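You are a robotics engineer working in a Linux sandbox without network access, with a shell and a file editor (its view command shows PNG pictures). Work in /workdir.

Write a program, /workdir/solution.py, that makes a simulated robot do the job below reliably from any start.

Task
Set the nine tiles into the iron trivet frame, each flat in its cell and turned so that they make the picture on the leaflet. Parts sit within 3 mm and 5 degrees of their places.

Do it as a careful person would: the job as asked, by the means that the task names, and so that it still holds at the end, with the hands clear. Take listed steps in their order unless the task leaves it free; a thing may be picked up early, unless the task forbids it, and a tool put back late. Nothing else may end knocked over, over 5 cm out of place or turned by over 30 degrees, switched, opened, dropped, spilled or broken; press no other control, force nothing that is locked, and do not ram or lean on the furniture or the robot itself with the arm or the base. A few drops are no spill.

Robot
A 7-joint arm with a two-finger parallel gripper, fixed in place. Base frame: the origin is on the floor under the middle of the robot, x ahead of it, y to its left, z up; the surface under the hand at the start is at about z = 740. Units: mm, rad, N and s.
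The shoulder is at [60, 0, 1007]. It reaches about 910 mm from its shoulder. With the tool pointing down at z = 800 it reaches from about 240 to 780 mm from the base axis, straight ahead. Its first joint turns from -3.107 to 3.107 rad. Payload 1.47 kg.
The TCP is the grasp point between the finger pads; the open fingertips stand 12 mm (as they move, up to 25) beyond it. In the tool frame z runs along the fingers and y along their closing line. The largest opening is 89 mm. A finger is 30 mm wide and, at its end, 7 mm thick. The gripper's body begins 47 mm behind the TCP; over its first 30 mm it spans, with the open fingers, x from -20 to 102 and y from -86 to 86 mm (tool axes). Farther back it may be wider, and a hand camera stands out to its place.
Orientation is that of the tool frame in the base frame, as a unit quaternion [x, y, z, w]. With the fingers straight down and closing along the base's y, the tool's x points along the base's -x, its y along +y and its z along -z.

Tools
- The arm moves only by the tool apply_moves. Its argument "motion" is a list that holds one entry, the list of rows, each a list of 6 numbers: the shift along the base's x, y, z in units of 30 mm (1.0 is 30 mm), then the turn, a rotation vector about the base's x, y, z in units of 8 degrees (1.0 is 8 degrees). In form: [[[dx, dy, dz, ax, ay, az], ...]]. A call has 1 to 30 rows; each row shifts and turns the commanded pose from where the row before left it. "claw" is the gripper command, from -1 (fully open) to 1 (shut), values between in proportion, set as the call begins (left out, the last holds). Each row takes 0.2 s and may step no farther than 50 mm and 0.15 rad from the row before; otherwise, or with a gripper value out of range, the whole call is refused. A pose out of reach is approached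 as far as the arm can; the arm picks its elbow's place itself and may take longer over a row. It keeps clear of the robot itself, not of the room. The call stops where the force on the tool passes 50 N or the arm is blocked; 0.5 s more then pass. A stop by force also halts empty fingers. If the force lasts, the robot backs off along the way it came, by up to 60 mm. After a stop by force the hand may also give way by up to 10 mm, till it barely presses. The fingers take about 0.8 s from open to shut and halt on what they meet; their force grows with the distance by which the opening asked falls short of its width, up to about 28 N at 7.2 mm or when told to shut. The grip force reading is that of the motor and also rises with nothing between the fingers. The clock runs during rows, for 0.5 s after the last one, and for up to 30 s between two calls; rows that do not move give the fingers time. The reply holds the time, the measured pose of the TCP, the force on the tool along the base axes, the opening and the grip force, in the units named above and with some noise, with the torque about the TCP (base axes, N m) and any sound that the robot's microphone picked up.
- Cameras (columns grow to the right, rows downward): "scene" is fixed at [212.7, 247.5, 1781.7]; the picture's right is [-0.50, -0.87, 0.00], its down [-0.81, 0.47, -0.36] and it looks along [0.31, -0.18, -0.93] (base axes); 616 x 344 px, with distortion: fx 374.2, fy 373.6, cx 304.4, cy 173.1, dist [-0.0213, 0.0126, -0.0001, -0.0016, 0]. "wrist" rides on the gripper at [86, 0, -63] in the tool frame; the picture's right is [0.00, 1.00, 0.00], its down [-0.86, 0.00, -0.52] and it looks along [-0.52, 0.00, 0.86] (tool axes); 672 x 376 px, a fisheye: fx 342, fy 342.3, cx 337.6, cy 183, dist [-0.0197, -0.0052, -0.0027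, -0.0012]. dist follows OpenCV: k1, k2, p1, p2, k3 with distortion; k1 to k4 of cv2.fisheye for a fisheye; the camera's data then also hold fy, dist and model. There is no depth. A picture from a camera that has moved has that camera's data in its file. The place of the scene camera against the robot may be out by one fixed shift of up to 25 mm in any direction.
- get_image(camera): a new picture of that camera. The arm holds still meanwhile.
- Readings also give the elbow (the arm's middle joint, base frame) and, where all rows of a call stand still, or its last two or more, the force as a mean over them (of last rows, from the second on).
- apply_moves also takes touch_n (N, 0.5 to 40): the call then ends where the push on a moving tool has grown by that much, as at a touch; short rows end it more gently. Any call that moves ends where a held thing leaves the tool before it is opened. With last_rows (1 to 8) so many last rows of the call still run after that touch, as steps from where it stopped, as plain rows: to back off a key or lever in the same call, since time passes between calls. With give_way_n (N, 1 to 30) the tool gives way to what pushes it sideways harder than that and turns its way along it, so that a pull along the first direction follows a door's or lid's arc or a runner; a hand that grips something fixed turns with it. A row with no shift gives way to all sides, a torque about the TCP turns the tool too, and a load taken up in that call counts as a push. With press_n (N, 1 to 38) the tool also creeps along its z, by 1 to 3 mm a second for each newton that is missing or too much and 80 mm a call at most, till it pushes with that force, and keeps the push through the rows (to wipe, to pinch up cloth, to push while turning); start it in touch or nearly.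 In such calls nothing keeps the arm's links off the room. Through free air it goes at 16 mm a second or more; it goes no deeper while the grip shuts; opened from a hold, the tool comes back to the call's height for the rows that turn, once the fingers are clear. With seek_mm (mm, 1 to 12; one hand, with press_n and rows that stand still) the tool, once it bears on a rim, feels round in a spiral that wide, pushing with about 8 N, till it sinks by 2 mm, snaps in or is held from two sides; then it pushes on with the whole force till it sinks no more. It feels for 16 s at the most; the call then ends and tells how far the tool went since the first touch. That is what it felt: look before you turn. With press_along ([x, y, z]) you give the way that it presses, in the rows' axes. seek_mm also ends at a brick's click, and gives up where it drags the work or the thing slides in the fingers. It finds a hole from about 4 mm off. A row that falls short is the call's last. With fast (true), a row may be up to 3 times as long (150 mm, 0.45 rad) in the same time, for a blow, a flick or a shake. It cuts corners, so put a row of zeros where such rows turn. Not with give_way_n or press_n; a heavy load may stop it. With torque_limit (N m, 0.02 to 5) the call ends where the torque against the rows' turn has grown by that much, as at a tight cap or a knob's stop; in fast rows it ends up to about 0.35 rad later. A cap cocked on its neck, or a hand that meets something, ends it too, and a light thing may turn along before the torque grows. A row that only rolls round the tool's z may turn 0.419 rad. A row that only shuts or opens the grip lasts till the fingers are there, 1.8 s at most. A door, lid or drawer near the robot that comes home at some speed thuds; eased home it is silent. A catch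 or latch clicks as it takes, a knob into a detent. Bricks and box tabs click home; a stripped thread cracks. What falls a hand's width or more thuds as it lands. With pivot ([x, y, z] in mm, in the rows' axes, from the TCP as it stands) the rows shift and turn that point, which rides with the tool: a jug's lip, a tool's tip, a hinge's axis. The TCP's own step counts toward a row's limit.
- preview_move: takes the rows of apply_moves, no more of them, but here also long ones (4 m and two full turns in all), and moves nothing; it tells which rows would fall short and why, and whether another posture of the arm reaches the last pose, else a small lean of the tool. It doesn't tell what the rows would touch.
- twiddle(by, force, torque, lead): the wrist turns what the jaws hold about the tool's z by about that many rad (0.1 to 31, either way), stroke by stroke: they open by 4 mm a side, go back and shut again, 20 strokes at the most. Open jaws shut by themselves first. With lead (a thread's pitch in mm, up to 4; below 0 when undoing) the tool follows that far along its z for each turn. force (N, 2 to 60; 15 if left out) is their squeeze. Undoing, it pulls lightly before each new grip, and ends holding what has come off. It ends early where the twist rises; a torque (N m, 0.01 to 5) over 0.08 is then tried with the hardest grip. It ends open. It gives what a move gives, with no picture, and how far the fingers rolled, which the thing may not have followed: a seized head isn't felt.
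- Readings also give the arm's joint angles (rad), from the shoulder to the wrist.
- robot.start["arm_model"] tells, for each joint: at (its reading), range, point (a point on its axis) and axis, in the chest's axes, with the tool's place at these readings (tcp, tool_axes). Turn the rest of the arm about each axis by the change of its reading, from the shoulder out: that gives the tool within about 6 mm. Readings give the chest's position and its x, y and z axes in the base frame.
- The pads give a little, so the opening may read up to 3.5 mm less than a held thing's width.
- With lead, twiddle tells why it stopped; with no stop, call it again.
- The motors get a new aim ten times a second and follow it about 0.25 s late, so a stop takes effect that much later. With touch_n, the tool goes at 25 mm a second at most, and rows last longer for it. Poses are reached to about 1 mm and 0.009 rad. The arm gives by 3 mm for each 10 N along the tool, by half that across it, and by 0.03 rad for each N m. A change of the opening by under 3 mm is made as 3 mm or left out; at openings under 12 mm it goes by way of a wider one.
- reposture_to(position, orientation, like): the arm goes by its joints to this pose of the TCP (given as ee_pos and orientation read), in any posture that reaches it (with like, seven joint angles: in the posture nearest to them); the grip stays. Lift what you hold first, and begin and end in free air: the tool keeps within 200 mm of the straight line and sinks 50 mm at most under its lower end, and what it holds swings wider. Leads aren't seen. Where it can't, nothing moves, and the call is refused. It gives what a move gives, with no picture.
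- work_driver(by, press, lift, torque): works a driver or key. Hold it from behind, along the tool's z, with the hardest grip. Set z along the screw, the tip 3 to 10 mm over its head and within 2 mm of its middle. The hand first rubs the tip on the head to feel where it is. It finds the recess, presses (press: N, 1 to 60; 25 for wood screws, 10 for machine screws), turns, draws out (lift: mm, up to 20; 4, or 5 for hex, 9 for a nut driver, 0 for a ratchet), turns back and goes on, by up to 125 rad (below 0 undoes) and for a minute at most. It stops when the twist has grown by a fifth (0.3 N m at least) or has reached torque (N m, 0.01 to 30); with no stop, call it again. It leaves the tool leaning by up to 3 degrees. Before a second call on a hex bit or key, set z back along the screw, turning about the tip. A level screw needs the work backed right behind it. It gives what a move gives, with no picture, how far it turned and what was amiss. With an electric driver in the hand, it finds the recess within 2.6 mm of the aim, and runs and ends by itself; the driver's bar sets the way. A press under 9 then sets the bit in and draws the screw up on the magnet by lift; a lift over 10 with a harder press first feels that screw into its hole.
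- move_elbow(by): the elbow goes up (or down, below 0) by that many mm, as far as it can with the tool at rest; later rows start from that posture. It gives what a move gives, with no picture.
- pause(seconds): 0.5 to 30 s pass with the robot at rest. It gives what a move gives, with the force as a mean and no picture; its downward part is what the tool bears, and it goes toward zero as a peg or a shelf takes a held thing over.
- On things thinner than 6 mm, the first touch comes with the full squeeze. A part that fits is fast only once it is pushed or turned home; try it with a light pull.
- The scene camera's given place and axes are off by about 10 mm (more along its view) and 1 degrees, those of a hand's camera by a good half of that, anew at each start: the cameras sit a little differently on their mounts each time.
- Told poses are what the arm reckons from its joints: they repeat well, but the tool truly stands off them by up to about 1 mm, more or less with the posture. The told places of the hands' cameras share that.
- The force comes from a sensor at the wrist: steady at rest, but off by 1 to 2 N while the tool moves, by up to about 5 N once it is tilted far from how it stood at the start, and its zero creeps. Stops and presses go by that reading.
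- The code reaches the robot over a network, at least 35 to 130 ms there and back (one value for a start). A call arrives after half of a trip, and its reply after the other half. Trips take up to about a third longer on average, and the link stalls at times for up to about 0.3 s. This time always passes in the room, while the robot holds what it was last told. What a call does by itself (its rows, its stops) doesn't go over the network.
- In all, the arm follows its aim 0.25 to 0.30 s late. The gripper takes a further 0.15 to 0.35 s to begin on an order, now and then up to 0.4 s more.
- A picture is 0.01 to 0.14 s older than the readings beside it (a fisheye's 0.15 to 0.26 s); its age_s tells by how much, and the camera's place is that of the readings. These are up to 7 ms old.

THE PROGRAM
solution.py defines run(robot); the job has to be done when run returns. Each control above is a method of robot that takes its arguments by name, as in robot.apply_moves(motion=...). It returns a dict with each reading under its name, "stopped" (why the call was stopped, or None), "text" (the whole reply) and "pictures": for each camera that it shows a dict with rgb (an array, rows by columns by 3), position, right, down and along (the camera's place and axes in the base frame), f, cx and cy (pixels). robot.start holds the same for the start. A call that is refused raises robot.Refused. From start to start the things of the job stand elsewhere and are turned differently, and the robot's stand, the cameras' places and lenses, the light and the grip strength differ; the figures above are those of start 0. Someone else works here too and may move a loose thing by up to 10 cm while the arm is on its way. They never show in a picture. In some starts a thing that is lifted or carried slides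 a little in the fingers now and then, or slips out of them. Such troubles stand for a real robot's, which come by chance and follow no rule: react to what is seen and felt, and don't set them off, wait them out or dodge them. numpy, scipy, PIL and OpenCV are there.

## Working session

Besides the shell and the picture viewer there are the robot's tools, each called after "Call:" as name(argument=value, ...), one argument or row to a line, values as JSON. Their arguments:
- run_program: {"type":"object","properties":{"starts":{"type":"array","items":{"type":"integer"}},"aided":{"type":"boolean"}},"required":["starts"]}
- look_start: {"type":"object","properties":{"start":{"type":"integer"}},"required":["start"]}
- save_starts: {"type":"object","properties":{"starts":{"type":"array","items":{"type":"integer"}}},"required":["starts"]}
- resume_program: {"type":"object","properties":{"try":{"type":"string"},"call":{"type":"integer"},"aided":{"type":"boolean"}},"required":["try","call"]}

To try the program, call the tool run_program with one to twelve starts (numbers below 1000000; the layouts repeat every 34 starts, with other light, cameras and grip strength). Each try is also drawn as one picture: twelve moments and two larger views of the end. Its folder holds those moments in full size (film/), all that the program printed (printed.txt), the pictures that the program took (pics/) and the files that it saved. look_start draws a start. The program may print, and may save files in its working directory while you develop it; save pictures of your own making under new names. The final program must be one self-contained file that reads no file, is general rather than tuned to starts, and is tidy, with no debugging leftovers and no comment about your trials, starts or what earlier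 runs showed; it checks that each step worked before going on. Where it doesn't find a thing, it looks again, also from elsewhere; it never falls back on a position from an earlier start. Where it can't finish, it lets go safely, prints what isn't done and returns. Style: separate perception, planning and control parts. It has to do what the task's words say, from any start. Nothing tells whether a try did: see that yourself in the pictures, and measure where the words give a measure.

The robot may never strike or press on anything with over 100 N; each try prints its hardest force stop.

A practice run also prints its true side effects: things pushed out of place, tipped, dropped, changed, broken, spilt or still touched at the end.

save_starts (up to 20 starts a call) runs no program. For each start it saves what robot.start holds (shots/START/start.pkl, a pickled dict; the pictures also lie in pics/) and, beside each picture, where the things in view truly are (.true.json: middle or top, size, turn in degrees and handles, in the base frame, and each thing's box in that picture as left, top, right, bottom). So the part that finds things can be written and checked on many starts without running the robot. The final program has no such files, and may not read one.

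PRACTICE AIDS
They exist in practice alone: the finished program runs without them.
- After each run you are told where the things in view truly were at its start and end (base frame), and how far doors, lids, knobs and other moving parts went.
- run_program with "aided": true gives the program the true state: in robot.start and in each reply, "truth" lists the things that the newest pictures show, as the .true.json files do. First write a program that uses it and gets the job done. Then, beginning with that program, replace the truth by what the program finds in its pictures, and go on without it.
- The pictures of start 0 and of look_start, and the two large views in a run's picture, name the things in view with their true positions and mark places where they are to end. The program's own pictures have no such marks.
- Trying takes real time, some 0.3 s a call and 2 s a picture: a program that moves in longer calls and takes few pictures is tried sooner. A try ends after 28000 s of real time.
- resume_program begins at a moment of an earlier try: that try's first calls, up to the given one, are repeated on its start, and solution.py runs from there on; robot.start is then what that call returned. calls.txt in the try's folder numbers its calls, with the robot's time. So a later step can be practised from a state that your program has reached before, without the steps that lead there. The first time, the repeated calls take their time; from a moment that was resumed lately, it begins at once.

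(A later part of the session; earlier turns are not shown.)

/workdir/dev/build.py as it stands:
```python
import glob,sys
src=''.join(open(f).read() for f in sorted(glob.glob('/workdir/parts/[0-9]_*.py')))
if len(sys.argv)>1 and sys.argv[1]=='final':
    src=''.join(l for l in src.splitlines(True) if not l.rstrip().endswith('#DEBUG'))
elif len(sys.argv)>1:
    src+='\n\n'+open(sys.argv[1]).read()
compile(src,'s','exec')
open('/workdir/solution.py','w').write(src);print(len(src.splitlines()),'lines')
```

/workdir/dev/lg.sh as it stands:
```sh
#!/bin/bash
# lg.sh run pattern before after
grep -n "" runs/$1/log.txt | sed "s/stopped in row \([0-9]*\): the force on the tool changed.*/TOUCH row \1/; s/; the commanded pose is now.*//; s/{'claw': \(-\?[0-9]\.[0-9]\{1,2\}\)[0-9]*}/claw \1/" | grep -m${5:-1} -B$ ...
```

Call:
run_program(
  starts=[57,60,61,62,63,64,65,66],
)

```text
start 57: the program ran to its end; ended at 485 s after 226 calls; force stops 0; side effects: none; picture: runs/019_start57/film.png
truly, at the start (base frame, mm): sunflower tile middle [691.0, 140.0, 745.0], turned 45.0 degrees; petal tile middle [531.0, -210.0, 745.0], turned -49.0 degrees; petal tile middle [569.0, 105.0, 745.0], turned -124.0 degrees; petal tile middle [721.0, -260.0, 745.0], turned 69.0 degrees; petal tile middle [706.0, 258.0, 745.0], turned 31.0 degrees; leaf tile middle [702.0, 56.0, 745.0], turned 96.0 degrees; leaf tile middle [531.0, -2.0, 745.0], turned 2.0 degrees; leaf tile middle [789.0, -386.0, 745.0], turned 136.0 degrees; leaf tile middle [501.0, -455.0, 745.0], turned -176.0 degrees
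truly, at the end (base frame, mm): sunflower tile middle [706.0, -101.0, 763.0], turned 0.0 degrees; petal tile middle [705.0, -46.0, 763.0], turned 0.0 degrees; petal tile middle [705.0, -155.0, 763.0], turned 180.0 degrees; petal tile middle [760.0, -101.0, 763.0], turned -90.0 degrees; petal tile middle [650.0, -100.0, 763.0], turned 90.0 degrees; leaf tile middle [650.0, -155.0, 763.0], turned 91.0 degrees; leaf tile middle [650.0, -45.0, 763.0], turned -1.0 degrees; leaf tile middle [760.0, -156.0, 763.0], turned -180.0 degrees; leaf tile middle [760.0, -45.0, 763.0], turned -89.0 degrees; iron trivet frame middle [705.0, -100.0, 751.0], turned -90.0 degrees
Setback: test drop
Setback: test drop
Setback: test drop
Setback: test drop
Setback: stopped in row 4: the held thing left the tool; the commanded pose is now the measured one
Setback: stopped in row 4: the held thing left the tool; the commanded pose is now the measured one
Setback: test drop
Setback: test drop
All nine tiles lie in their cells.

start 60: the program ran to its end; ended at 569 s after 263 calls; force stops 0; side effects: none; picture: runs/019_start60/film.png
truly, at the start (base frame, mm): sunflower tile middle [667.0, 297.0, 745.0], turned 109.0 degrees; petal tile middle [534.0, -81.0, 745.0], turned 24.0 degrees; petal tile middle [641.0, 110.0, 745.0], turned 81.0 degrees; petal tile middle [749.0, -342.0, 745.0], turned 177.0 degrees; petal tile middle [467.0, 120.0, 745.0], turned 0.0 degrees; leaf tile middle [748.0, 215.0, 745.0], turned 92.0 degrees; leaf tile middle [837.0, -225.0, 745.0], turned -121.0 degrees; leaf tile middle [527.0, -174.0, 745.0], turned -178.0 degrees; leaf tile middle [740.0, -205.0, 745.0], turned 91.0 degrees; iron trivet frame middle [705.0,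 -50.0, 751.0], turned -90.0 degrees
truly, at the end (base frame, mm): sunflower tile middle [705.0, -50.0, 763.0], turned 90.0 degrees; petal tile middle [705.0, 5.0, 763.0], turned 0.0 degrees; petal tile middle [650.0, -50.0, 763.0], turned 90.0 degrees; petal tile middle [760.0, -51.0, 763.0], turned -90.0 degrees; petal tile middle [705.0, -105.0, 763.0], turned -180.0 degrees; leaf tile middle [650.0, 5.0, 763.0], turned -1.0 degrees; leaf tile middle [760.0, -105.0, 763.0], turned 179.0 degrees; leaf tile middle [760.0, 4.0, 763.0], turned -90.0 degrees; leaf tile middle [650.0, -105.0, 763.0], turned 90.0 degrees; iron trivet frame middle [705.0, -50.0, 751.0], turned -90.0 degrees
Setback: test drop
Setback: stopped in row 4: the held thing left the tool; the commanded pose is now the measured one
Setback: test drop
Setback: test drop
Setback: test drop
Setback: test drop
Setback: test drop
Setback: test drop
Setback: stopped in row 4: the held thing left the tool; the commanded pose is now the measured one
All nine tiles lie in their cells.

start 61: the program ran to its end; ended at 433 s after 214 calls; force stops 0; side effects: none; picture: runs/019_start61/film.png
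truly, at the start (base frame, mm): sunflower tile middle [451.0, 178.0, 745.0], turned 16.0 degrees; petal tile middle [402.0, -59.0, 745.0], turned 45.0 degrees; petal tile middle [490.0, 52.0, 745.0], turned -52.0 degrees; petal tile middle [423.0, -277.0, 745.0], turned 102.0 degrees; petal tile middle [651.0, 373.0, 745.0], turned -17.0 degrees; leaf tile middle [829.0, 276.0, 745.0], turned 105.0 degrees; leaf tile middle [651.0, -216.0, 745.0], turned -72.0 degrees; leaf tile middle [456.0, -180.0, 745.0], turned 168.0 degrees; leaf tile middle [682.0, -307.0, 745.0], turned -180.0 degrees; iron trivet frame middle [655.0, 50.0, 751.0], turned -90.0 degrees
truly, at the end (base frame, mm): sunflower tile middle [655.0, 50.0, 763.0], turned 0.0 degrees; petal tile middle [600.0, 51.0, 763.0], turned 90.0 degrees; petal tile middle [656.0, 105.0, 763.0], turned 0.0 degrees; petal tile middle [655.0, -5.0, 763.0], turned -180.0 degrees; petal tile middle [709.0, 50.0, 763.0], turned -90.0 degrees; leaf tile middle [600.0, 104.0, 763.0], turned 0.0 degrees; leaf tile middle [710.0, 105.0, 763.0], turned -91.0 degrees; leaf tile middle [600.0, -6.0, 763.0], turned 90.0 degrees; leaf tile middle [710.0, -6.0, 763.0], turned 180.0 degrees; iron trivet frame middle [655.0, 50.0, 751.0], turned -90.0 degrees
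Setback: test drop
Setback: test drop
Setback: test drop
Setback: test drop
Setback: test drop
Setback: test drop
Setback: test drop
All nine tiles lie in their cells.

start 62: the program ran to its end; ended at 447 s after 218 calls; force stops 0; side effects: none; picture: runs/019_start62/film.png
truly, at the start (base frame, mm): sunflower tile middle [580.0, 337.0, 745.0], turned 4.0 degrees; petal tile middle [443.0, -72.0, 745.0], turned -115.0 degrees; petal tile middle [727.0, 275.0, 745.0], turned 108.0 degrees; petal tile middle [529.0, -160.0, 745.0], turned 82.0 degrees; petal tile middle [425.0, 25.0, 745.0], turned 152.0 degrees; leaf tile middle [430.0, 264.0, 745.0], turned -110.0 degrees; leaf tile middle [388.0, 170.0, 745.0], turned 145.0 degrees; leaf tile middle [729.0, -70.0, 745.0], turned 68.0 degrees; leaf tile middle [536.0, -316.0, 745.0], turned -75.0 degrees
truly, at the end (base frame, mm): sunflower tile middle [605.0, 99.0, 763.0], turned 0.0 degrees; petal tile middle [606.0, 44.0, 763.0], turned 180.0 degrees; petal tile middle [660.0, 99.0, 763.0], turned -90.0 degrees; petal tile middle [604.0, 155.0, 763.0], turned 0.0 degrees; petal tile middle [550.0, 100.0, 763.0], turned 90.0 degrees; leaf tile middle [550.0, 154.0, 763.0], turned 0.0 degrees; leaf tile middle [660.0, 45.0, 763.0], turned -179.0 degrees; leaf tile middle [550.0, 44.0, 763.0], turned 90.0 degrees; leaf tile middle [660.0, 155.0, 763.0], turned -91.0 degrees; iron trivet frame middle [605.0, 100.0, 751.0], turned -90.0 degrees
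Setback: test drop
Setback: test drop
Setback: test drop
Setback: test drop
Setback: a petal tile isn't where it was
Setback: test drop
Setback: test drop
Setback: test drop
All nine tiles lie in their cells.

start 63: the program ran to its end; ended at 475 s after 225 calls; force stops 0; side effects: none; picture: runs/019_start63/film.png
truly, at the start (base frame, mm): sunflower tile middle [722.0, 206.0, 745.0], turned -172.0 degrees; petal tile middle [720.0, -351.0, 745.0], turned -23.0 degrees; petal tile middle [674.0, 382.0, 745.0], turned 111.0 degrees; petal tile middle [774.0, -101.0, 745.0], turned 80.0 degrees; petal tile middle [535.0, 202.0, 745.0], turned 37.0 degrees; leaf tile middle [640.0, 264.0, 745.0], turned -115.0 degrees; leaf tile middle [538.0, -286.0, 745.0], turned 109.0 degrees; leaf tile middle [478.0, -34.0, 745.0], turned -91.0 degrees; leaf tile middle [724.0, -247.0, 745.0], turned -157.0 degrees
truly, at the end (base frame, mm): sunflower tile middle [704.0, 49.0, 763.0], turned 180.0 degrees; petal tile middle [760.0, 49.0, 763.0], turned -90.0 degrees; petal tile middle [651.0, 50.0, 763.0], turned 90.0 degrees; petal tile middle [706.0, -6.0, 763.0], turned 180.0 degrees; petal tile middle [705.0, 105.0, 763.0], turned 0.0 degrees; leaf tile middle [760.0, 105.0, 763.0], turned -89.0 degrees; leaf tile middle [650.0, -5.0, 763.0], turned 90.0 degrees; leaf tile middle [650.0, 105.0, 763.0], turned 1.0 degrees; leaf tile middle [760.0, -6.0, 763.0], turned 180.0 degrees; iron trivet frame middle [705.0, 50.0, 751.0], turned -90.0 degrees
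Setback: test drop
Setback: test drop
Setback: test drop
Setback: test drop
Setback: test drop
Setback: test drop
All nine tiles lie in their cells.

start 64: the program ran to its end; ended at 491 s after 234 calls; force stops 0; side effects: none; picture: runs/019_start64/film.png
truly, at the start (base frame, mm): sunflower tile middle [513.0, 372.0, 745.0], turned -113.0 degrees; petal tile middle [558.0, -104.0, 745.0], turned 73.0 degrees; petal tile middle [394.0, 253.0, 745.0], turned -61.0 degrees; petal tile middle [501.0, 135.0, 745.0], turned 16.0 degrees; petal tile middle [772.0, 288.0, 745.0], turned -78.0 degrees; leaf tile middle [676.0, 198.0, 745.0], turned 93.0 degrees; leaf tile middle [707.0, -210.0, 745.0], turned 119.0 degrees; leaf tile middle [594.0, -278.0, 745.0], turned -61.0 degrees; leaf tile middle [422.0, -121.0, 745.0], turned -78.0 degrees; iron trivet frame middle [655.0, 50.0, 751.0], turned -90.0 degrees
truly, at the end (base frame, mm): sunflower tile middle [655.0, 50.0, 763.0], turned -90.0 degrees; petal tile middle [654.0, -5.0, 763.0], turned 180.0 degrees; petal tile middle [711.0, 49.0, 763.0], turned -90.0 degrees; petal tile middle [656.0, 104.0, 763.0], turned 0.0 degrees; petal tile middle [601.0, 49.0, 763.0], turned 90.0 degrees; leaf tile middle [600.0, 105.0, 763.0], turned 1.0 degrees; leaf tile middle [710.0, -5.0, 763.0], turned 180.0 degrees; leaf tile middle [710.0, 105.0, 763.0], turned -91.0 degrees; leaf tile middle [600.0, -5.0, 763.0], turned 90.0 degrees; iron trivet frame middle [655.0, 50.0, 751.0], turned -90.0 degrees
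Setback: test drop
Setback: a petal tile isn't where it was
Setback: test drop
Setback: test drop
Setback: test drop
Setback: test drop
Setback: test drop
Setback: test drop
All nine tiles lie in their cells.

start 65: the program ran to its end; ended at 453 s after 216 calls; force stops 0; side effects: none; picture: runs/019_start65/film.png
truly, at the start (base frame, mm): sunflower tile middle [698.0, 226.0, 745.0], turned -129.0 degrees; petal tile middle [607.0, 218.0, 745.0], turned -110.0 degrees; petal tile middle [633.0, 320.0, 745.0], turned -117.0 degrees; petal tile middle [495.0, -263.0, 745.0], turned 44.0 degrees; petal tile middle [538.0, 319.0, 745.0], turned -99.0 degrees; leaf tile middle [665.0, 422.0, 745.0], turned 96.0 degrees; leaf tile middle [512.0, -108.0, 745.0], turned -151.0 degrees; leaf tile middle [671.0, -217.0, 745.0], turned -56.0 degrees; leaf tile middle [750.0, -116.0, 745.0], turned 126.0 degrees; iron trivet frame middle [705.0, 50.0, 751.0], turned -90.0 degrees
truly, at the end (base frame, mm): sunflower tile middle [706.0, 50.0, 763.0], turned -90.0 degrees; petal tile middle [760.0, 50.0, 763.0], turned -91.0 degrees; petal tile middle [706.0, 105.0, 763.0], turned 0.0 degrees; petal tile middle [650.0, 50.0, 763.0], turned 90.0 degrees; petal tile middle [705.0, -6.0, 763.0], turned 180.0 degrees; leaf tile middle [650.0, 105.0, 763.0], turned 0.0 degrees; leaf tile middle [650.0, -5.0, 763.0], turned 89.0 degrees; leaf tile middle [761.0, 104.0, 763.0], turned -90.0 degrees; leaf tile middle [761.0, -6.0, 763.0], turned 180.0 degrees; iron trivet frame middle [705.0, 50.0, 751.0], turned -90.0 degrees
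Setback: test drop
Setback: test drop
Setback: test drop
Setback: test drop
Setback: test drop
Setback: test drop
Setback: test drop
All nine tiles lie in their cells.

start 66: the program ran to its end; ended at 508 s after 239 calls; force stops 0; side effects: none; picture: runs/019_start66/film.png
truly, at the start (base frame, mm): sunflower tile middle [770.0, 228.0, 745.0], turned -88.0 degrees; petal tile middle [644.0, 208.0, 745.0], turned -155.0 degrees; petal tile middle [430.0, 279.0, 745.0], turned 102.0 degrees; petal tile middle [464.0, -135.0, 745.0], turned -148.0 degrees; petal tile middle [483.0, 178.0, 745.0], turned 11.0 degrees; leaf tile middle [532.0, 360.0, 745.0], turned -49.0 degrees; leaf tile middle [490.0, 16.0, 745.0], turned 29.0 degrees; leaf tile middle [708.0, -191.0, 745.0], turned -67.0 degrees; leaf tile middle [591.0, -318.0, 745.0], turned -91.0 degrees
truly, at the end (base frame, mm): sunflower tile middle [655.0, 49.0, 763.0], turned -90.0 degrees; petal tile middle [710.0, 49.0, 763.0], turned -90.0 degrees; petal tile middle [600.0, 49.0, 763.0], turned 90.0 degrees; petal tile middle [654.0, -6.0, 763.0], turned 180.0 degrees; petal tile middle [656.0, 104.0, 763.0], turned 0.0 degrees; leaf tile middle [600.0, 105.0, 763.0], turned 1.0 degrees; leaf tile middle [601.0, -5.0, 763.0], turned 90.0 degrees; leaf tile middle [710.0, 104.0, 763.0], turned -90.0 degrees; leaf tile middle [711.0, -6.0, 763.0], turned -180.0 degrees; iron trivet frame middle [655.0, 50.0, 751.0], turned -90.0 degrees
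Setback: stopped in row 7: the held thing left the tool; the commanded pose is now the measured one
Setback: test drop
Setback: test drop
Setback: test drop
Setback: test drop
Setback: stopped in row 4: the held thing left the tool; the commanded pose is now the measured one
Setback: test drop
Setback: stopped in row 1: the held thing left the tool; the commanded pose is now the measured one
Setback: test drop
All nine tiles lie in their cells.
```

```bash
cd /workdir && sed -i '/^FACE_CORNERS/d' parts/1_perception.py && python dev/build.py
```

```text
1577 lines
```

View /workdir/runs/019_start66/film.png

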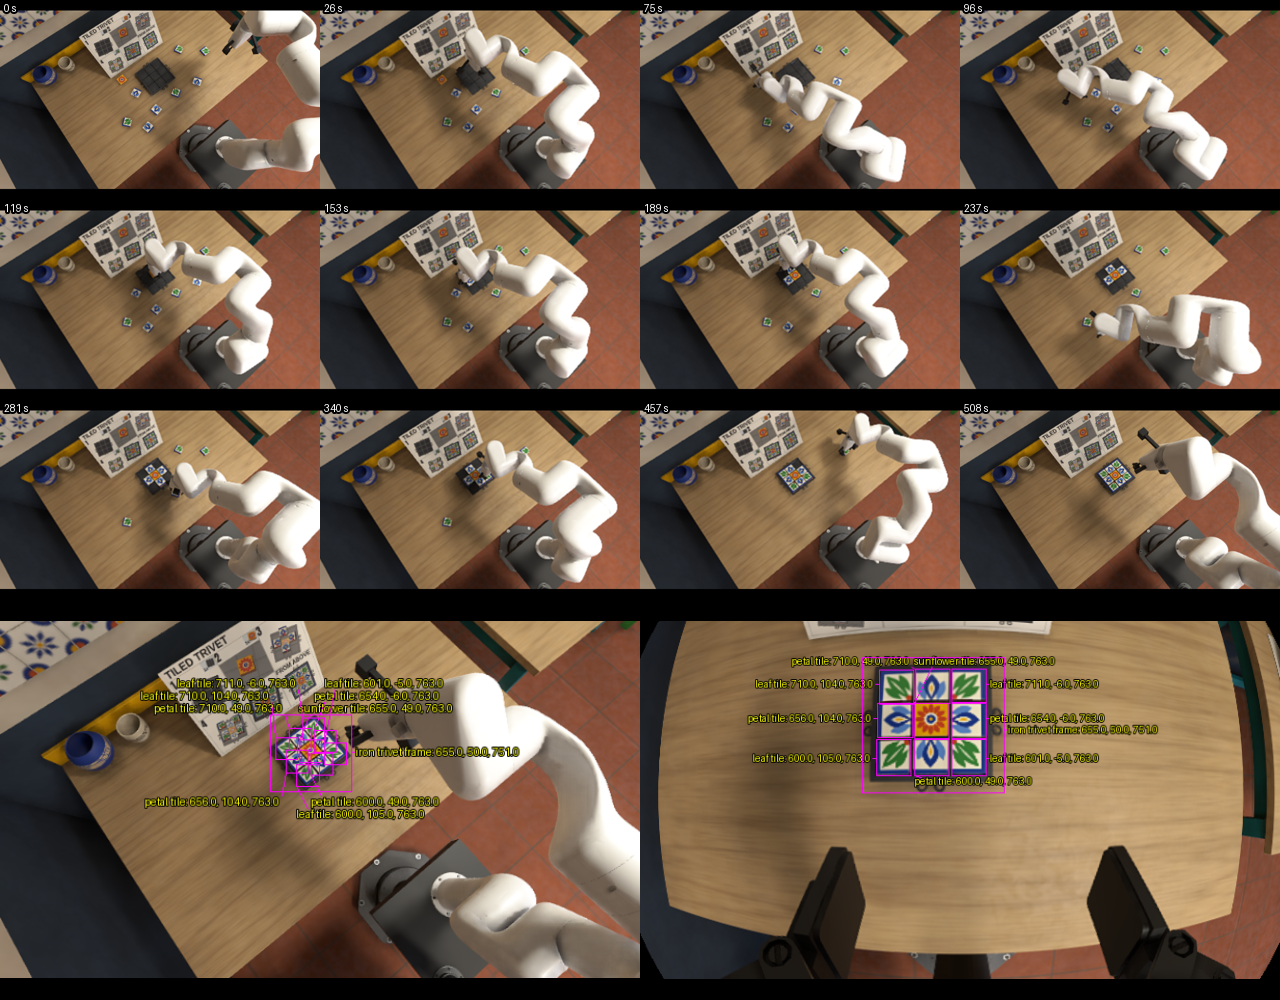

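Call:
run_program(
  starts=[68,69,72,73,74,80,86,91,94,98,101,82],
)

```text
start 68: the program ran to its end; ended at 342 s after 149 calls; force stops 0; side effects: none; picture: runs/020_start68/film.png
truly, at the start (base frame, mm): sunflower tile middle [711.0, 350.0, 745.0], turned 1.0 degrees; petal tile middle [372.0, -362.0, 745.0], turned -162.0 degrees; petal tile middle [393.0, 111.0, 745.0], turned -125.0 degrees; petal tile middle [571.0, -461.0, 745.0], turned -89.0 degrees; petal tile middle [542.0, 303.0, 745.0], turned -133.0 degrees; leaf tile middle [564.0, 160.0, 745.0], turned 106.0 degrees; leaf tile middle [529.0, -188.0, 745.0], turned 54.0 degrees; leaf tile middle [501.0, -356.0, 745.0], turned -67.0 degrees; leaf tile middle [642.0, -390.0, 745.0], turned -85.0 degrees; iron trivet frame middle [555.0, 0.0, 751.0], turned -90.0 degrees; leaflet middle [813.0, -125.0, 873.0], turned -90.0 degrees
truly, at the end (base frame, mm): sunflower tile middle [555.0, -1.0, 763.0], turned 0.0 degrees; petal tile middle [554.0, -56.0, 763.0], turned 180.0 degrees; petal tile middle [611.0, -1.0, 763.0], turned -90.0 degrees; petal tile middle [501.0, 0.0, 763.0], turned 90.0 degrees; petal tile middle [555.0, 55.0, 763.0], turned 0.0 degrees; leaf tile middle [500.0, 55.0, 763.0], turned 0.0 degrees; leaf tile middle [499.0, -55.0, 763.0], turned 90.0 degrees; leaf tile middle [611.0, -55.0, 763.0], turned -180.0 degrees; leaf tile middle [610.0, 55.0, 763.0], turned -90.0 degrees; iron trivet frame middle [555.0, 0.0, 751.0], turned -90.0 degrees; leaflet middle [813.0, -125.0, 873.0], turned -90.0 degrees
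Setback: stopped in row 4: the held thing left the tool; the commanded pose is now the measured one
Setback: stopped in row 4: the held thing left the tool; the commanded pose is now the measured one
All nine tiles lie in their cells.

start 69: the program ran to its end; ended at 314 s after 146 calls; force stops 0; side effects: none; picture: runs/020_start69/film.png
truly, at the start (base frame, mm): sunflower tile middle [432.0, 92.0, 745.0], turned -61.0 degrees; petal tile middle [640.0, -383.0, 745.0], turned -100.0 degrees; petal tile middle [350.0, -133.0, 745.0], turned -21.0 degrees; petal tile middle [539.0, -257.0, 745.0], turned 97.0 degrees; petal tile middle [494.0, 175.0, 745.0], turned 102.0 degrees; leaf tile middle [611.0, 84.0, 745.0], turned -45.0 degrees; leaf tile middle [494.0, -334.0, 745.0], turned 174.0 degrees; leaf tile middle [346.0, -370.0, 745.0], turned -68.0 degrees; leaf tile middle [360.0, -240.0, 745.0], turned 75.0 degrees; iron trivet frame middle [555.0, -100.0, 751.0], turned -90.0 degrees
truly, at the end (base frame, mm): sunflower tile middle [554.0, -100.0, 763.0], turned -90.0 degrees; petal tile middle [610.0, -100.0, 763.0], turned -91.0 degrees; petal tile middle [556.0, -44.0, 763.0], turned 0.0 degrees; petal tile middle [499.0, -100.0, 763.0], turned 90.0 degrees; petal tile middle [556.0, -155.0, 763.0], turned 180.0 degrees; leaf tile middle [610.0, -45.0, 763.0], turned -91.0 degrees; leaf tile middle [610.0, -155.0, 763.0], turned 179.0 degrees; leaf tile middle [500.0, -45.0, 763.0], turned 0.0 degrees; leaf tile middle [500.0, -156.0, 763.0], turned 90.0 degrees; iron trivet frame middle [555.0, -100.0, 751.0], turned -90.0 degrees
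Setback: the fingers missed the tile
All nine tiles lie in their cells.

start 72: the program ran to its end; ended at 336 s after 142 calls; force stops 0; side effects: none; picture: runs/020_start72/film.png
truly, at the start (base frame, mm): sunflower tile middle [657.0, 166.0, 745.0], turned 56.0 degrees; petal tile middle [803.0, -264.0, 745.0], turned 154.0 degrees; petal tile middle [623.0, 360.0, 745.0], turned -149.0 degrees; petal tile middle [489.0, -80.0, 745.0], turned -53.0 degrees; petal tile middle [716.0, 267.0, 745.0], turned 92.0 degrees; leaf tile middle [420.0, 136.0, 745.0], turned 133.0 degrees; leaf tile middle [668.0, -157.0, 745.0], turned -176.0 degrees; leaf tile middle [672.0, -272.0, 745.0], turned 110.0 degrees; leaf tile middle [529.0, -278.0, 745.0], turned 108.0 degrees
truly, at the end (base frame, mm): sunflower tile middle [706.0, 0.0, 763.0], turned 90.0 degrees; petal tile middle [760.0, 0.0, 763.0], turned -90.0 degrees; petal tile middle [705.0, -55.0, 763.0], turned 180.0 degrees; petal tile middle [706.0, 55.0, 763.0], turned 0.0 degrees; petal tile middle [650.0, 0.0, 763.0], turned 90.0 degrees; leaf tile middle [650.0, 55.0, 763.0], turned -1.0 degrees; leaf tile middle [761.0, -56.0, 763.0], turned 180.0 degrees; leaf tile middle [650.0, -55.0, 763.0], turned 90.0 degrees; leaf tile middle [760.0, 55.0, 763.0], turned -89.0 degrees; iron trivet frame middle [705.0, 0.0, 751.0], turned -90.0 degrees
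All nine tiles lie in their cells.

start 73: the program ran to its end; ended at 333 s after 143 calls; force stops 0; side effects: none; picture: runs/020_start73/film.png
truly, at the start (base frame, mm): sunflower tile middle [425.0, 172.0, 745.0], turned 135.0 degrees; petal tile middle [694.0, -322.0, 745.0], turned 163.0 degrees; petal tile middle [576.0, 397.0, 745.0], turned 96.0 degrees; petal tile middle [364.0, 34.0, 745.0], turned 130.0 degrees; petal tile middle [322.0, 255.0, 745.0], turned -77.0 degrees; leaf tile middle [590.0, 167.0, 745.0], turned 145.0 degrees; leaf tile middle [630.0, -210.0, 745.0], turned 87.0 degrees; leaf tile middle [472.0, -181.0, 745.0], turned -67.0 degrees; leaf tile middle [587.0, -451.0, 745.0], turned 178.0 degrees
truly, at the end (base frame, mm): sunflower tile middle [555.0, -1.0, 763.0], turned 180.0 degrees; petal tile middle [555.0, -56.0, 763.0], turned 180.0 degrees; petal tile middle [610.0, 0.0, 763.0], turned -90.0 degrees; petal tile middle [500.0, -1.0, 763.0], turned 90.0 degrees; petal tile middle [555.0, 55.0, 763.0], turned 0.0 degrees; leaf tile middle [610.0, 55.0, 763.0], turned -90.0 degrees; leaf tile middle [499.0, 55.0, 763.0], turned 0.0 degrees; leaf tile middle [501.0, -55.0, 763.0], turned 90.0 degrees; leaf tile middle [610.0, -55.0, 763.0], turned -180.0 degrees; iron trivet frame middle [555.0, 0.0, 751.0], turned -90.0 degrees
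Setback: stopped in row 4: the held thing left the tool; the commanded pose is now the measured one
All nine tiles lie in their cells.

start 74: the program ran to its end; ended at 307 s after 135 calls; force stops 0; side effects: none; picture: runs/020_start74/film.png
truly, at the start (base frame, mm): sunflower tile middle [520.0, 303.0, 745.0], turned -79.0 degrees; petal tile middle [386.0, -289.0, 745.0], turned -74.0 degrees; petal tile middle [488.0, 74.0, 745.0], turned -39.0 degrees; petal tile middle [697.0, -208.0, 745.0], turned -155.0 degrees; petal tile middle [720.0, 156.0, 745.0], turned 106.0 degrees; leaf tile middle [624.0, 280.0, 745.0], turned 79.0 degrees; leaf tile middle [484.0, -43.0, 745.0], turned -121.0 degrees; leaf tile middle [571.0, -211.0, 745.0], turned 107.0 degrees; leaf tile middle [571.0, -396.0, 745.0], turned 40.0 degrees; iron trivet frame middle [655.0, -50.0, 751.0], turned -90.0 degrees
truly, at the end (base frame, mm): sunflower tile middle [654.0, -50.0, 763.0], turned -90.0 degrees; petal tile middle [710.0, -51.0, 763.0], turned -90.0 degrees; petal tile middle [656.0, 5.0, 763.0], turned 0.0 degrees; petal tile middle [655.0, -105.0, 763.0], turned 179.0 degrees; petal tile middle [600.0, -51.0, 763.0], turned 91.0 degrees; leaf tile middle [710.0, 5.0, 763.0], turned -89.0 degrees; leaf tile middle [600.0, 5.0, 763.0], turned 1.0 degrees; leaf tile middle [600.0, -105.0, 763.0], turned 90.0 degrees; leaf tile middle [710.0, -106.0, 763.0], turned -180.0 degrees; iron trivet frame middle [655.0, -50.0, 751.0], turned -90.0 degrees
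All nine tiles lie in their cells.

start 80: the program ran to its end; ended at 297 s after 131 calls; force stops 0; side effects: none; picture: runs/020_start80/film.png
truly, at the start (base frame, mm): sunflower tile middle [591.0, 195.0, 745.0], turned -155.0 degrees; petal tile middle [404.0, 25.0, 745.0], turned -162.0 degrees; petal tile middle [561.0, 301.0, 745.0], turned -135.0 degrees; petal tile middle [720.0, -267.0, 745.0], turned 118.0 degrees; petal tile middle [713.0, 219.0, 745.0], turned 57.0 degrees; leaf tile middle [432.0, 190.0, 745.0], turned 101.0 degrees; leaf tile middle [639.0, -367.0, 745.0], turned 121.0 degrees; leaf tile middle [622.0, -158.0, 745.0], turned 17.0 degrees; leaf tile middle [414.0, -111.0, 745.0], turned 43.0 degrees; iron trivet frame middle [605.0, 0.0, 751.0], turned -90.0 degrees
truly, at the end (base frame, mm): sunflower tile middle [606.0, -1.0, 763.0], turned 180.0 degrees; petal tile middle [604.0, -56.0, 763.0], turned 180.0 degrees; petal tile middle [660.0, -1.0, 763.0], turned -90.0 degrees; petal tile middle [549.0, 1.0, 763.0], turned 90.0 degrees; petal tile middle [606.0, 56.0, 763.0], turned 0.0 degrees; leaf tile middle [660.0, 54.0, 763.0], turned -90.0 degrees; leaf tile middle [660.0, -56.0, 763.0], turned -179.0 degrees; leaf tile middle [549.0, -55.0, 763.0], turned 90.0 degrees; leaf tile middle [550.0, 55.0, 763.0], turned 0.0 degrees; iron trivet frame middle [605.0, 0.0, 751.0], turned -90.0 degrees
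All nine tiles lie in their cells.

start 86: the program ran to its end; ended at 356 s after 163 calls; force stops 0; side effects: none; picture: runs/020_start86/film.png
truly, at the start (base frame, mm): sunflower tile middle [461.0, 245.0, 745.0], turned -104.0 degrees; petal tile middle [543.0, -239.0, 745.0], turned -137.0 degrees; petal tile middle [503.0, 354.0, 745.0], turned 145.0 degrees; petal tile middle [488.0, -112.0, 745.0], turned 12.0 degrees; petal tile middle [588.0, 290.0, 745.0], turned -13.0 degrees; leaf tile middle [313.0, 220.0, 745.0], turned -175.0 degrees; leaf tile middle [305.0, -22.0, 745.0], turned -5.0 degrees; leaf tile middle [756.0, -143.0, 745.0], turned 128.0 degrees; leaf tile middle [351.0, -258.0, 745.0], turned -140.0 degrees; iron trivet frame middle [555.0, 50.0, 751.0], turned -90.0 degrees
truly, at the end (base frame, mm): sunflower tile middle [555.0, 50.0, 763.0], turned -90.0 degrees; petal tile middle [556.0, -4.0, 763.0], turned 180.0 degrees; petal tile middle [610.0, 50.0, 763.0], turned -90.0 degrees; petal tile middle [500.0, 50.0, 763.0], turned 90.0 degrees; petal tile middle [556.0, 105.0, 763.0], turned 0.0 degrees; leaf tile middle [500.0, -5.0, 763.0], turned 91.0 degrees; leaf tile middle [500.0, 105.0, 763.0], turned 1.0 degrees; leaf tile middle [610.0, -5.0, 763.0], turned 180.0 degrees; leaf tile middle [610.0, 104.0, 763.0], turned -90.0 degrees; iron trivet frame middle [555.0, 50.0, 751.0], turned -90.0 degrees
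Setback: the fingers missed the tile
Setback: stopped in row 4: the held thing left the tool; the commanded pose is now the measured one
All nine tiles lie in their cells.

start 91: the program ran to its end; ended at 314 s after 140 calls; force stops 0; side effects: none; picture: runs/020_start91/film.png
truly, at the start (base frame, mm): sunflower tile middle [691.0, 140.0, 745.0], turned 45.0 degrees; petal tile middle [531.0, -210.0, 745.0], turned -49.0 degrees; petal tile middle [569.0, 105.0, 745.0], turned -124.0 degrees; petal tile middle [721.0, -260.0, 745.0], turned 69.0 degrees; petal tile middle [706.0, 258.0, 745.0], turned 31.0 degrees; leaf tile middle [702.0, 56.0, 745.0], turned 96.0 degrees; leaf tile middle [531.0, -2.0, 745.0], turned 2.0 degrees; leaf tile middle [789.0, -386.0, 745.0], turned 136.0 degrees; leaf tile middle [501.0, -455.0, 745.0], turned -176.0 degrees; iron trivet frame middle [705.0, -100.0, 751.0], turned -90.0 degrees
truly, at the end (base frame, mm): sunflower tile middle [705.0, -100.0, 763.0], turned 0.0 degrees; petal tile middle [705.0, -44.0, 763.0], turned 0.0 degrees; petal tile middle [705.0, -155.0, 763.0], turned 180.0 degrees; petal tile middle [759.0, -100.0, 763.0], turned -90.0 degrees; petal tile middle [650.0, -100.0, 763.0], turned 90.0 degrees; leaf tile middle [649.0, -156.0, 763.0], turned 90.0 degrees; leaf tile middle [649.0, -45.0, 763.0], turned 0.0 degrees; leaf tile middle [760.0, -45.0, 763.0], turned -89.0 degrees; leaf tile middle [759.0, -155.0, 763.0], turned -180.0 degrees; iron trivet frame middle [705.0, -100.0, 751.0], turned -90.0 degrees
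All nine tiles lie in their cells.

start 94: the program ran to its end; ended at 380 s after 170 calls; force stops 0; side effects: none; picture: runs/020_start94/film.png
truly, at the start (base frame, mm): sunflower tile middle [667.0, 297.0, 745.0], turned 109.0 degrees; petal tile middle [534.0, -81.0, 745.0], turned 24.0 degrees; petal tile middle [641.0, 110.0, 745.0], turned 81.0 degrees; petal tile middle [749.0, -342.0, 745.0], turned 177.0 degrees; petal tile middle [467.0, 120.0, 745.0], turned 0.0 degrees; leaf tile middle [748.0, 215.0, 745.0], turned 92.0 degrees; leaf tile middle [837.0, -225.0, 745.0], turned -121.0 degrees; leaf tile middle [527.0, -174.0, 745.0], turned -178.0 degrees; leaf tile middle [740.0, -205.0, 745.0], turned 91.0 degrees; iron trivet frame middle [705.0, -50.0, 751.0], turned -90.0 degrees
truly, at the end (base frame, mm): sunflower tile middle [705.0, -51.0, 763.0], turned 90.0 degrees; petal tile middle [706.0, 5.0, 763.0], turned 0.0 degrees; petal tile middle [650.0, -51.0, 763.0], turned 90.0 degrees; petal tile middle [705.0, -105.0, 763.0], turned 180.0 degrees; petal tile middle [760.0, -51.0, 763.0], turned -90.0 degrees; leaf tile middle [650.0, 5.0, 763.0], turned -1.0 degrees; leaf tile middle [760.0, 5.0, 763.0], turned -89.0 degrees; leaf tile middle [760.0, -106.0, 763.0], turned -180.0 degrees; leaf tile middle [650.0, -106.0, 763.0], turned 90.0 degrees; iron trivet frame middle [705.0, -50.0, 751.0], turned -90.0 degrees
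Setback: stopped in row 4: the held thing left the tool; the commanded pose is now the measured one
All nine tiles lie in their cells.

start 98: the program ran to its end; ended at 347 s after 151 calls; force stops 0; side effects: none; picture: runs/020_start98/film.png
truly, at the start (base frame, mm): sunflower tile middle [513.0, 372.0, 745.0], turned -113.0 degrees; petal tile middle [558.0, -104.0, 745.0], turned 73.0 degrees; petal tile middle [394.0, 253.0, 745.0], turned -61.0 degrees; petal tile middle [501.0, 135.0, 745.0], turned 16.0 degrees; petal tile middle [772.0, 288.0, 745.0], turned -78.0 degrees; leaf tile middle [676.0, 198.0, 745.0], turned 93.0 degrees; leaf tile middle [707.0, -210.0, 745.0], turned 119.0 degrees; leaf tile middle [594.0, -278.0, 745.0], turned -61.0 degrees; leaf tile middle [422.0, -121.0, 745.0], turned -78.0 degrees
truly, at the end (base frame, mm): sunflower tile middle [655.0, 50.0, 763.0], turned -90.0 degrees; petal tile middle [601.0, 50.0, 763.0], turned 90.0 degrees; petal tile middle [711.0, 49.0, 763.0], turned -90.0 degrees; petal tile middle [654.0, 105.0, 763.0], turned 0.0 degrees; petal tile middle [656.0, -4.0, 763.0], turned 180.0 degrees; leaf tile middle [600.0, 105.0, 763.0], turned -1.0 degrees; leaf tile middle [710.0, -5.0, 763.0], turned -179.0 degrees; leaf tile middle [710.0, 105.0, 763.0], turned -90.0 degrees; leaf tile middle [600.0, -5.0, 763.0], turned 90.0 degrees; iron trivet frame middle [655.0, 50.0, 751.0], turned -90.0 degrees
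Setback: the fingers missed the tile
All nine tiles lie in their cells.

start 101: the program ran to its end; ended at 350 s after 151 calls; force stops 0; side effects: none; picture: runs/020_start101/film.png
truly, at the start (base frame, mm): sunflower tile middle [563.0, 221.0, 745.0], turned 63.0 degrees; petal tile middle [779.0, -359.0, 745.0], turned 112.0 degrees; petal tile middle [416.0, -113.0, 745.0], turned -161.0 degrees; petal tile middle [389.0, -294.0, 745.0], turned 175.0 degrees; petal tile middle [706.0, 82.0, 745.0], turned -135.0 degrees; leaf tile middle [450.0, 24.0, 745.0], turned -8.0 degrees; leaf tile middle [673.0, -316.0, 745.0], turned -36.0 degrees; leaf tile middle [578.0, -433.0, 745.0], turned -65.0 degrees; leaf tile middle [541.0, -352.0, 745.0], turned 97.0 degrees
truly, at the end (base frame, mm): sunflower tile middle [605.0, -100.0, 763.0], turned 90.0 degrees; petal tile middle [660.0, -100.0, 763.0], turned -90.0 degrees; petal tile middle [605.0, -155.0, 763.0], turned -179.0 degrees; petal tile middle [550.0, -100.0, 763.0], turned 90.0 degrees; petal tile middle [606.0, -44.0, 763.0], turned 0.0 degrees; leaf tile middle [550.0, -45.0, 763.0], turned -1.0 degrees; leaf tile middle [661.0, -155.0, 763.0], turned 179.0 degrees; leaf tile middle [660.0, -45.0, 763.0], turned -90.0 degrees; leaf tile middle [549.0, -155.0, 763.0], turned 90.0 degrees; iron trivet frame middle [605.0, -100.0, 751.0], turned -90.0 degrees
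All nine tiles lie in their cells.

start 82: the program ran to its end; ended at 338 s after 145 calls; force stops 0; side effects: none; picture: runs/020_start82/film.png
truly, at the start (base frame, mm): sunflower tile middle [349.0, 186.0, 745.0], turned -145.0 degrees; petal tile middle [518.0, -133.0, 745.0], turned 25.0 degrees; petal tile middle [628.0, 290.0, 745.0], turned -39.0 degrees; petal tile middle [654.0, -73.0, 745.0], turned 82.0 degrees; petal tile middle [297.0, 273.0, 745.0], turned 63.0 degrees; leaf tile middle [481.0, 276.0, 745.0], turned -80.0 degrees; leaf tile middle [680.0, -270.0, 745.0], turned -17.0 degrees; leaf tile middle [353.0, 17.0, 745.0], turned 135.0 degrees; leaf tile middle [412.0, -150.0, 745.0], turned -27.0 degrees; iron trivet frame middle [555.0, 100.0, 751.0], turned -90.0 degrees
truly, at the end (base frame, mm): sunflower tile middle [555.0, 99.0, 763.0], turned 180.0 degrees; petal tile middle [500.0, 100.0, 763.0], turned 89.0 degrees; petal tile middle [556.0, 156.0, 763.0], turned 0.0 degrees; petal tile middle [611.0, 100.0, 763.0], turned -90.0 degrees; petal tile middle [554.0, 45.0, 763.0], turned 180.0 degrees; leaf tile middle [610.0, 154.0, 763.0], turned -89.0 degrees; leaf tile middle [610.0, 44.0, 763.0], turned 180.0 degrees; leaf tile middle [500.0, 45.0, 763.0], turned 90.0 degrees; leaf tile middle [500.0, 155.0, 763.0], turned 1.0 degrees; iron trivet frame middle [555.0, 100.0, 751.0], turned -90.0 degrees; leaflet middle [838.0, 56.0, 873.0], turned -101.0 degrees
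All nine tiles lie in their cells.
```

```bash
cd /workdir && ls && dev/lg.sh 020_start69 "fingers missed" 8 8; dev/lg.sh 020_start86 "fingers missed" 8 8; dev/lg.sh 020_start98 "fingers missed" 8 8
```

```text
dev
parts
pics
runs
shots
solution.py
start0
29:peak 0.71
30:SURVEY frame [555.5 -99.4 763. ] -0.2 0.0 leaflet [ 742.1 -191.3  740. ] 2.0 0.0 9 [('petal', '[ 639.8 -381.1  751. ] -10.2 0.0', 1.0), ('petal', '[494.3 176.7 751. ] -168.4 0.0', 0.99), ('petal', '[ 351. -1
31:PLAN sunflower [432.1  94.6 751. ] 29.2 0.0 hold [ 0.   0.  14.2] 0.0 0.0 (0, 0) cost 0.9 
32:   move 21 claw -0.35 to [432.1  94.6 810.2] 29.2 0.0 err [-1.1 -1.2  1. ] [ 0.   0.  -0.1] q [ 0.7  -0.   -0.45  2.56 -0.    0.59 -0.26] o 60.1 F [0.3, -0.2, -0.1] t 68.4 
33:  picture 11
34:  seen [('sunflower', '[432.2  92.8 751.2] 29.0 0.2', 0.92)]
35:   move 15 {'touch_n': 3.0} to [432.2  92.8 765.2] 29.0 0.0 err [-0.3 -1.2  0.9] [-0.   0.1 -0.1] q [ 0.75  0.16 -0.49  2.57  0.17  0.44 -0.39] o 60.1 F [0.2, 0.0, 0.1] t 73.2 
36:   move 2 claw 1.0 to [432.1  92.5 765.4] 29.0 0.0 err [-0.3 -0.9  0.7] [-0.   0.1 -0.1] q [ 0.75  0.16 -0.49  2.57  0.17  0.44 -0.39] o 0.0 F [0.3, 0.1, 0.1] t 75.2 
37:TROUBLE the fingers missed the tile
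38:   move 2 claw -0.35 to [432.   92.3 765.6] 29.0 0.0 err [-0.2 -0.7  0.5] [-0.   0.1 -0.1] q [ 0.75  0.16 -0.49  2.57  0.17  0.44 -0.39] o 60.1 F [0.2, 0.0, 0.1] t 77.0 
39:   move 6 {} to [412.   92.1 821.6] 29.0 0.0 err [ 0.3 -0.3  0.6] [ 0.  -0.1 -0.1] q [ 0.75 -0.1  -0.51  2.61 -0.09  0.62 -0.19] o 60.1 F [0.2, 0.1, 0.1] t 78.8 
40:   move 6 claw -1.0 to [432.   92.3 910. ] 29.0 0.0 err [0.1 0.4 0.5] [0. 0. 0.] q [ 0.72 -0.24 -0.47  2.44 -0.13  0.92 -0.16] o 88.9 F [0.3, 0.0, -0.1] t 80.5 
41:  picture 12
42:  seen [('sunflower', '[496.2  75.7 751.3] 26.9 0.4', 0.99)]
43:PLAN sunflower [496.2  75.7 751. ] 26.9 0.0 hold [ 0.   0.  14.2] 0.0 0.0 (0, 0) cost 0.7 
44:   move 7 claw -0.35 to [496.2  75.7 810.2] 26.9 0.0 err [ 0.1 -0.4  0. ] [ 0.  -0.1 -0.1] q [ 0.68  0.19 -0.5   2.34  0.16  0.64 -0.41] o 60.1 F [0.3, -0.2, 0.1] t 83.9 
45:  picture 13
87:  frame fit [ 0.21 -0.88 -0.11] [-0.05 -0.    0.05] [51. 25.] 76 of 73
88:  CHECK (-1, 0) 0.97 [ 0.2 -0.1 -0.6] -0.6 1.1 True
89:PLAN petal [ 545.4 -234.5  751. ] -47.2 0.0 hold [ 0.   0.  14.2] 0.0 0.0 (0, -1) cost 0.9 
90:   move 12 claw -0.35 to [ 545.4 -234.5  810.2] -47.2 0.0 err [-0.6  0.5 -0.3] [ 0.2  0.3 -0.2] q [ 0.02  0.49 -0.51  1.93  0.33  0.8   0.16] o 60.1 F [0.3, 0.1, 0.1] t 147.0 
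91:  picture 21
92:  seen [('petal', '[ 544.4 -238.8  750.9] -47.5 0.8', 0.98)]
93:   move 15 {'touch_n': 3.0} to [ 544.4 -238.8  765.2] -47.5 0.0 err [-0.4  0.4 -0.8] [0.2 0.3 0.1] q [-0.    0.59 -0.49  1.94  0.41  0.72  0.09] o 60.1 F [0.2, 0.1, 0.0] t 151.5 
94:   move 2 claw 1.0 to [ 544.3 -238.7  765. ] -47.5 0.0 err [ 0.1  0.3 -0.2] [0.2 0.3 0.1] q [-0.    0.59 -0.49  1.93  0.41  0.72  0.09] o 0.0 F [0.2, 0.3, -0.1] t 153.6 
95:TROUBLE the fingers missed the tile
96:   move 2 claw -0.35 to [ 544.3 -238.6  765. ] -47.5 0.0 err [-0.2  0.1 -0.2] [0.2 0.3 0.1] q [-0.    0.59 -0.49  1.94  0.41  0.72  0.09] o 60.5 F [0.3, 0.1, -0.2] t 155.4 
97:   move 6 {} to [ 524.3 -238.6  821.6] -47.5 0.0 err [0.2 0.3 0.2] [ 0.2 -0.1 -0. ] q [ 0.05  0.42 -0.56  2.    0.31  0.8   0.14] o 60.5 F [0.5, 0.0, 0.1] t 157.2 
98:   move 6 claw -1.0 to [ 544.3 -238.6  910. ] -47.5 0.0 err [ 0.3 -0.1  0. ] [ 0.2  0.1 -0. ] q [ 0.07  0.34 -0.59  1.84  0.22  1.03  0.22] o 88.9 F [0.2, 0.1, 0.0] t 159.0 
99:  picture 22
100:  seen [('petal', '[ 626.4 -183.9  750.6] -46.8 0.8', 0.98)]
101:PLAN petal [ 626.4 -183.9  751. ] -46.8 0.0 hold [ 0.   0.  14.2] 0.0 0.0 (0, -1) cost 0.8 
102:   move 8 claw -0.35 to [ 626.4 -183.9  810.2] -46.8 0.0 err [ 0.4 -0.1  0. ] [ 0.2 -0.2 -0.2] q [ 0.07  0.65 -0.46  1.67  0.35  0.9   0.29] o 60.1 F [0.4, 0.1, -0.1] t 162.0 
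103:  picture 23
51:  frame fit [-0.02 -0.07  0.04] [ 0.02  0.01 -0.01] [45. 76.] 119 of 101
52:  CHECK (0, 0) 0.96 [-0.6  0.   0.2] 0.3 0.0 True
53:PLAN petal [499.5 134.6 751. ] 106.0 0.0 hold [ 0.   0.  14.2] 0.0 0.0 (0, 1) cost 0.6 
54:   move 9 claw -0.35 to [499.5 134.6 810.2] 106.0 0.0 err [-0.3 -0.4 -0.4] [ 0.1  0.1 -0.1] q [ 0.27  0.22  0.03  2.27 -0.01  0.65 -1.55] o 60.1 F [0.1, -0.4, -0.2] t 97.6 
55:  picture 15
56:  seen [('petal', '[500.2 134.8 751.3] 105.9 0.3', 0.98)]
57:   move 15 {'touch_n': 3.0} to [500.2 134.8 765.2] 105.9 0.0 err [-0.5  0.4  0.4] [0.1 0.1 0.1] q [ 0.27  0.32  0.03  2.28 -0.01  0.53 -1.54] o 60.1 F [-0.3, -0.2, 0.2] t 102.1 
58:   move 2 claw 1.0 to [500.1 134.9 765.3] 105.9 0.0 err [-0.5  0.3  0.3] [0.1 0.1 0.1] q [ 0.27  0.32  0.03  2.28 -0.01  0.53 -1.54] o 0.0 F [-0.2, -0.2, -0.2] t 104.0 
59:TROUBLE the fingers missed the tile
60:   move 2 claw -0.35 to [500.  135.  765.4] 105.9 0.0 err [-0.4  0.2  0.2] [0.1 0.1 0.1] q [ 0.27  0.32  0.03  2.28 -0.01  0.53 -1.54] o 60.1 F [-0.1, -0.2, 0.3] t 105.9 
61:   move 6 {} to [479.9 135.  821.6] 105.9 0.0 err [-0.1 -0.  -0. ] [0.1 0.1 0.1] q [ 0.26  0.14  0.04  2.34 -0.01  0.66 -1.53] o 60.1 F [-0.4, -0.4, -0.2] t 107.8 
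62:   move 6 claw -1.0 to [500. 135. 910.] 105.9 0.0 err [-0.1 -0.1  0.1] [0.1 0.1 0.1] q [ 0.25  0.04  0.04  2.17  0.    0.94 -1.55] o 88.7 F [0.3, -0.7, -0.4] t 109.7 
63:  picture 16
64:  seen [('petal', '[415.4 142.5 751.8] 103.2 0.4', 0.77)]
65:PLAN petal [ 556.5 -103.7  751. ] 162.4 0.0 hold [ 0.   0.  14.2] 180.0 0.0 (-1, 0) cost 0.6 
66:   move 21 claw -0.35 to [ 556.5 -103.7  810.2] -17.6 0.0 err [-0.4 -0.6  1. ] [0.1 0.1 0.2] q [ 0.11  0.36 -0.33  2.08  0.18  0.73 -0.03] o 60.1 F [-0.2, -0.5, -0.3] t 117.3 
67:  picture 17
```

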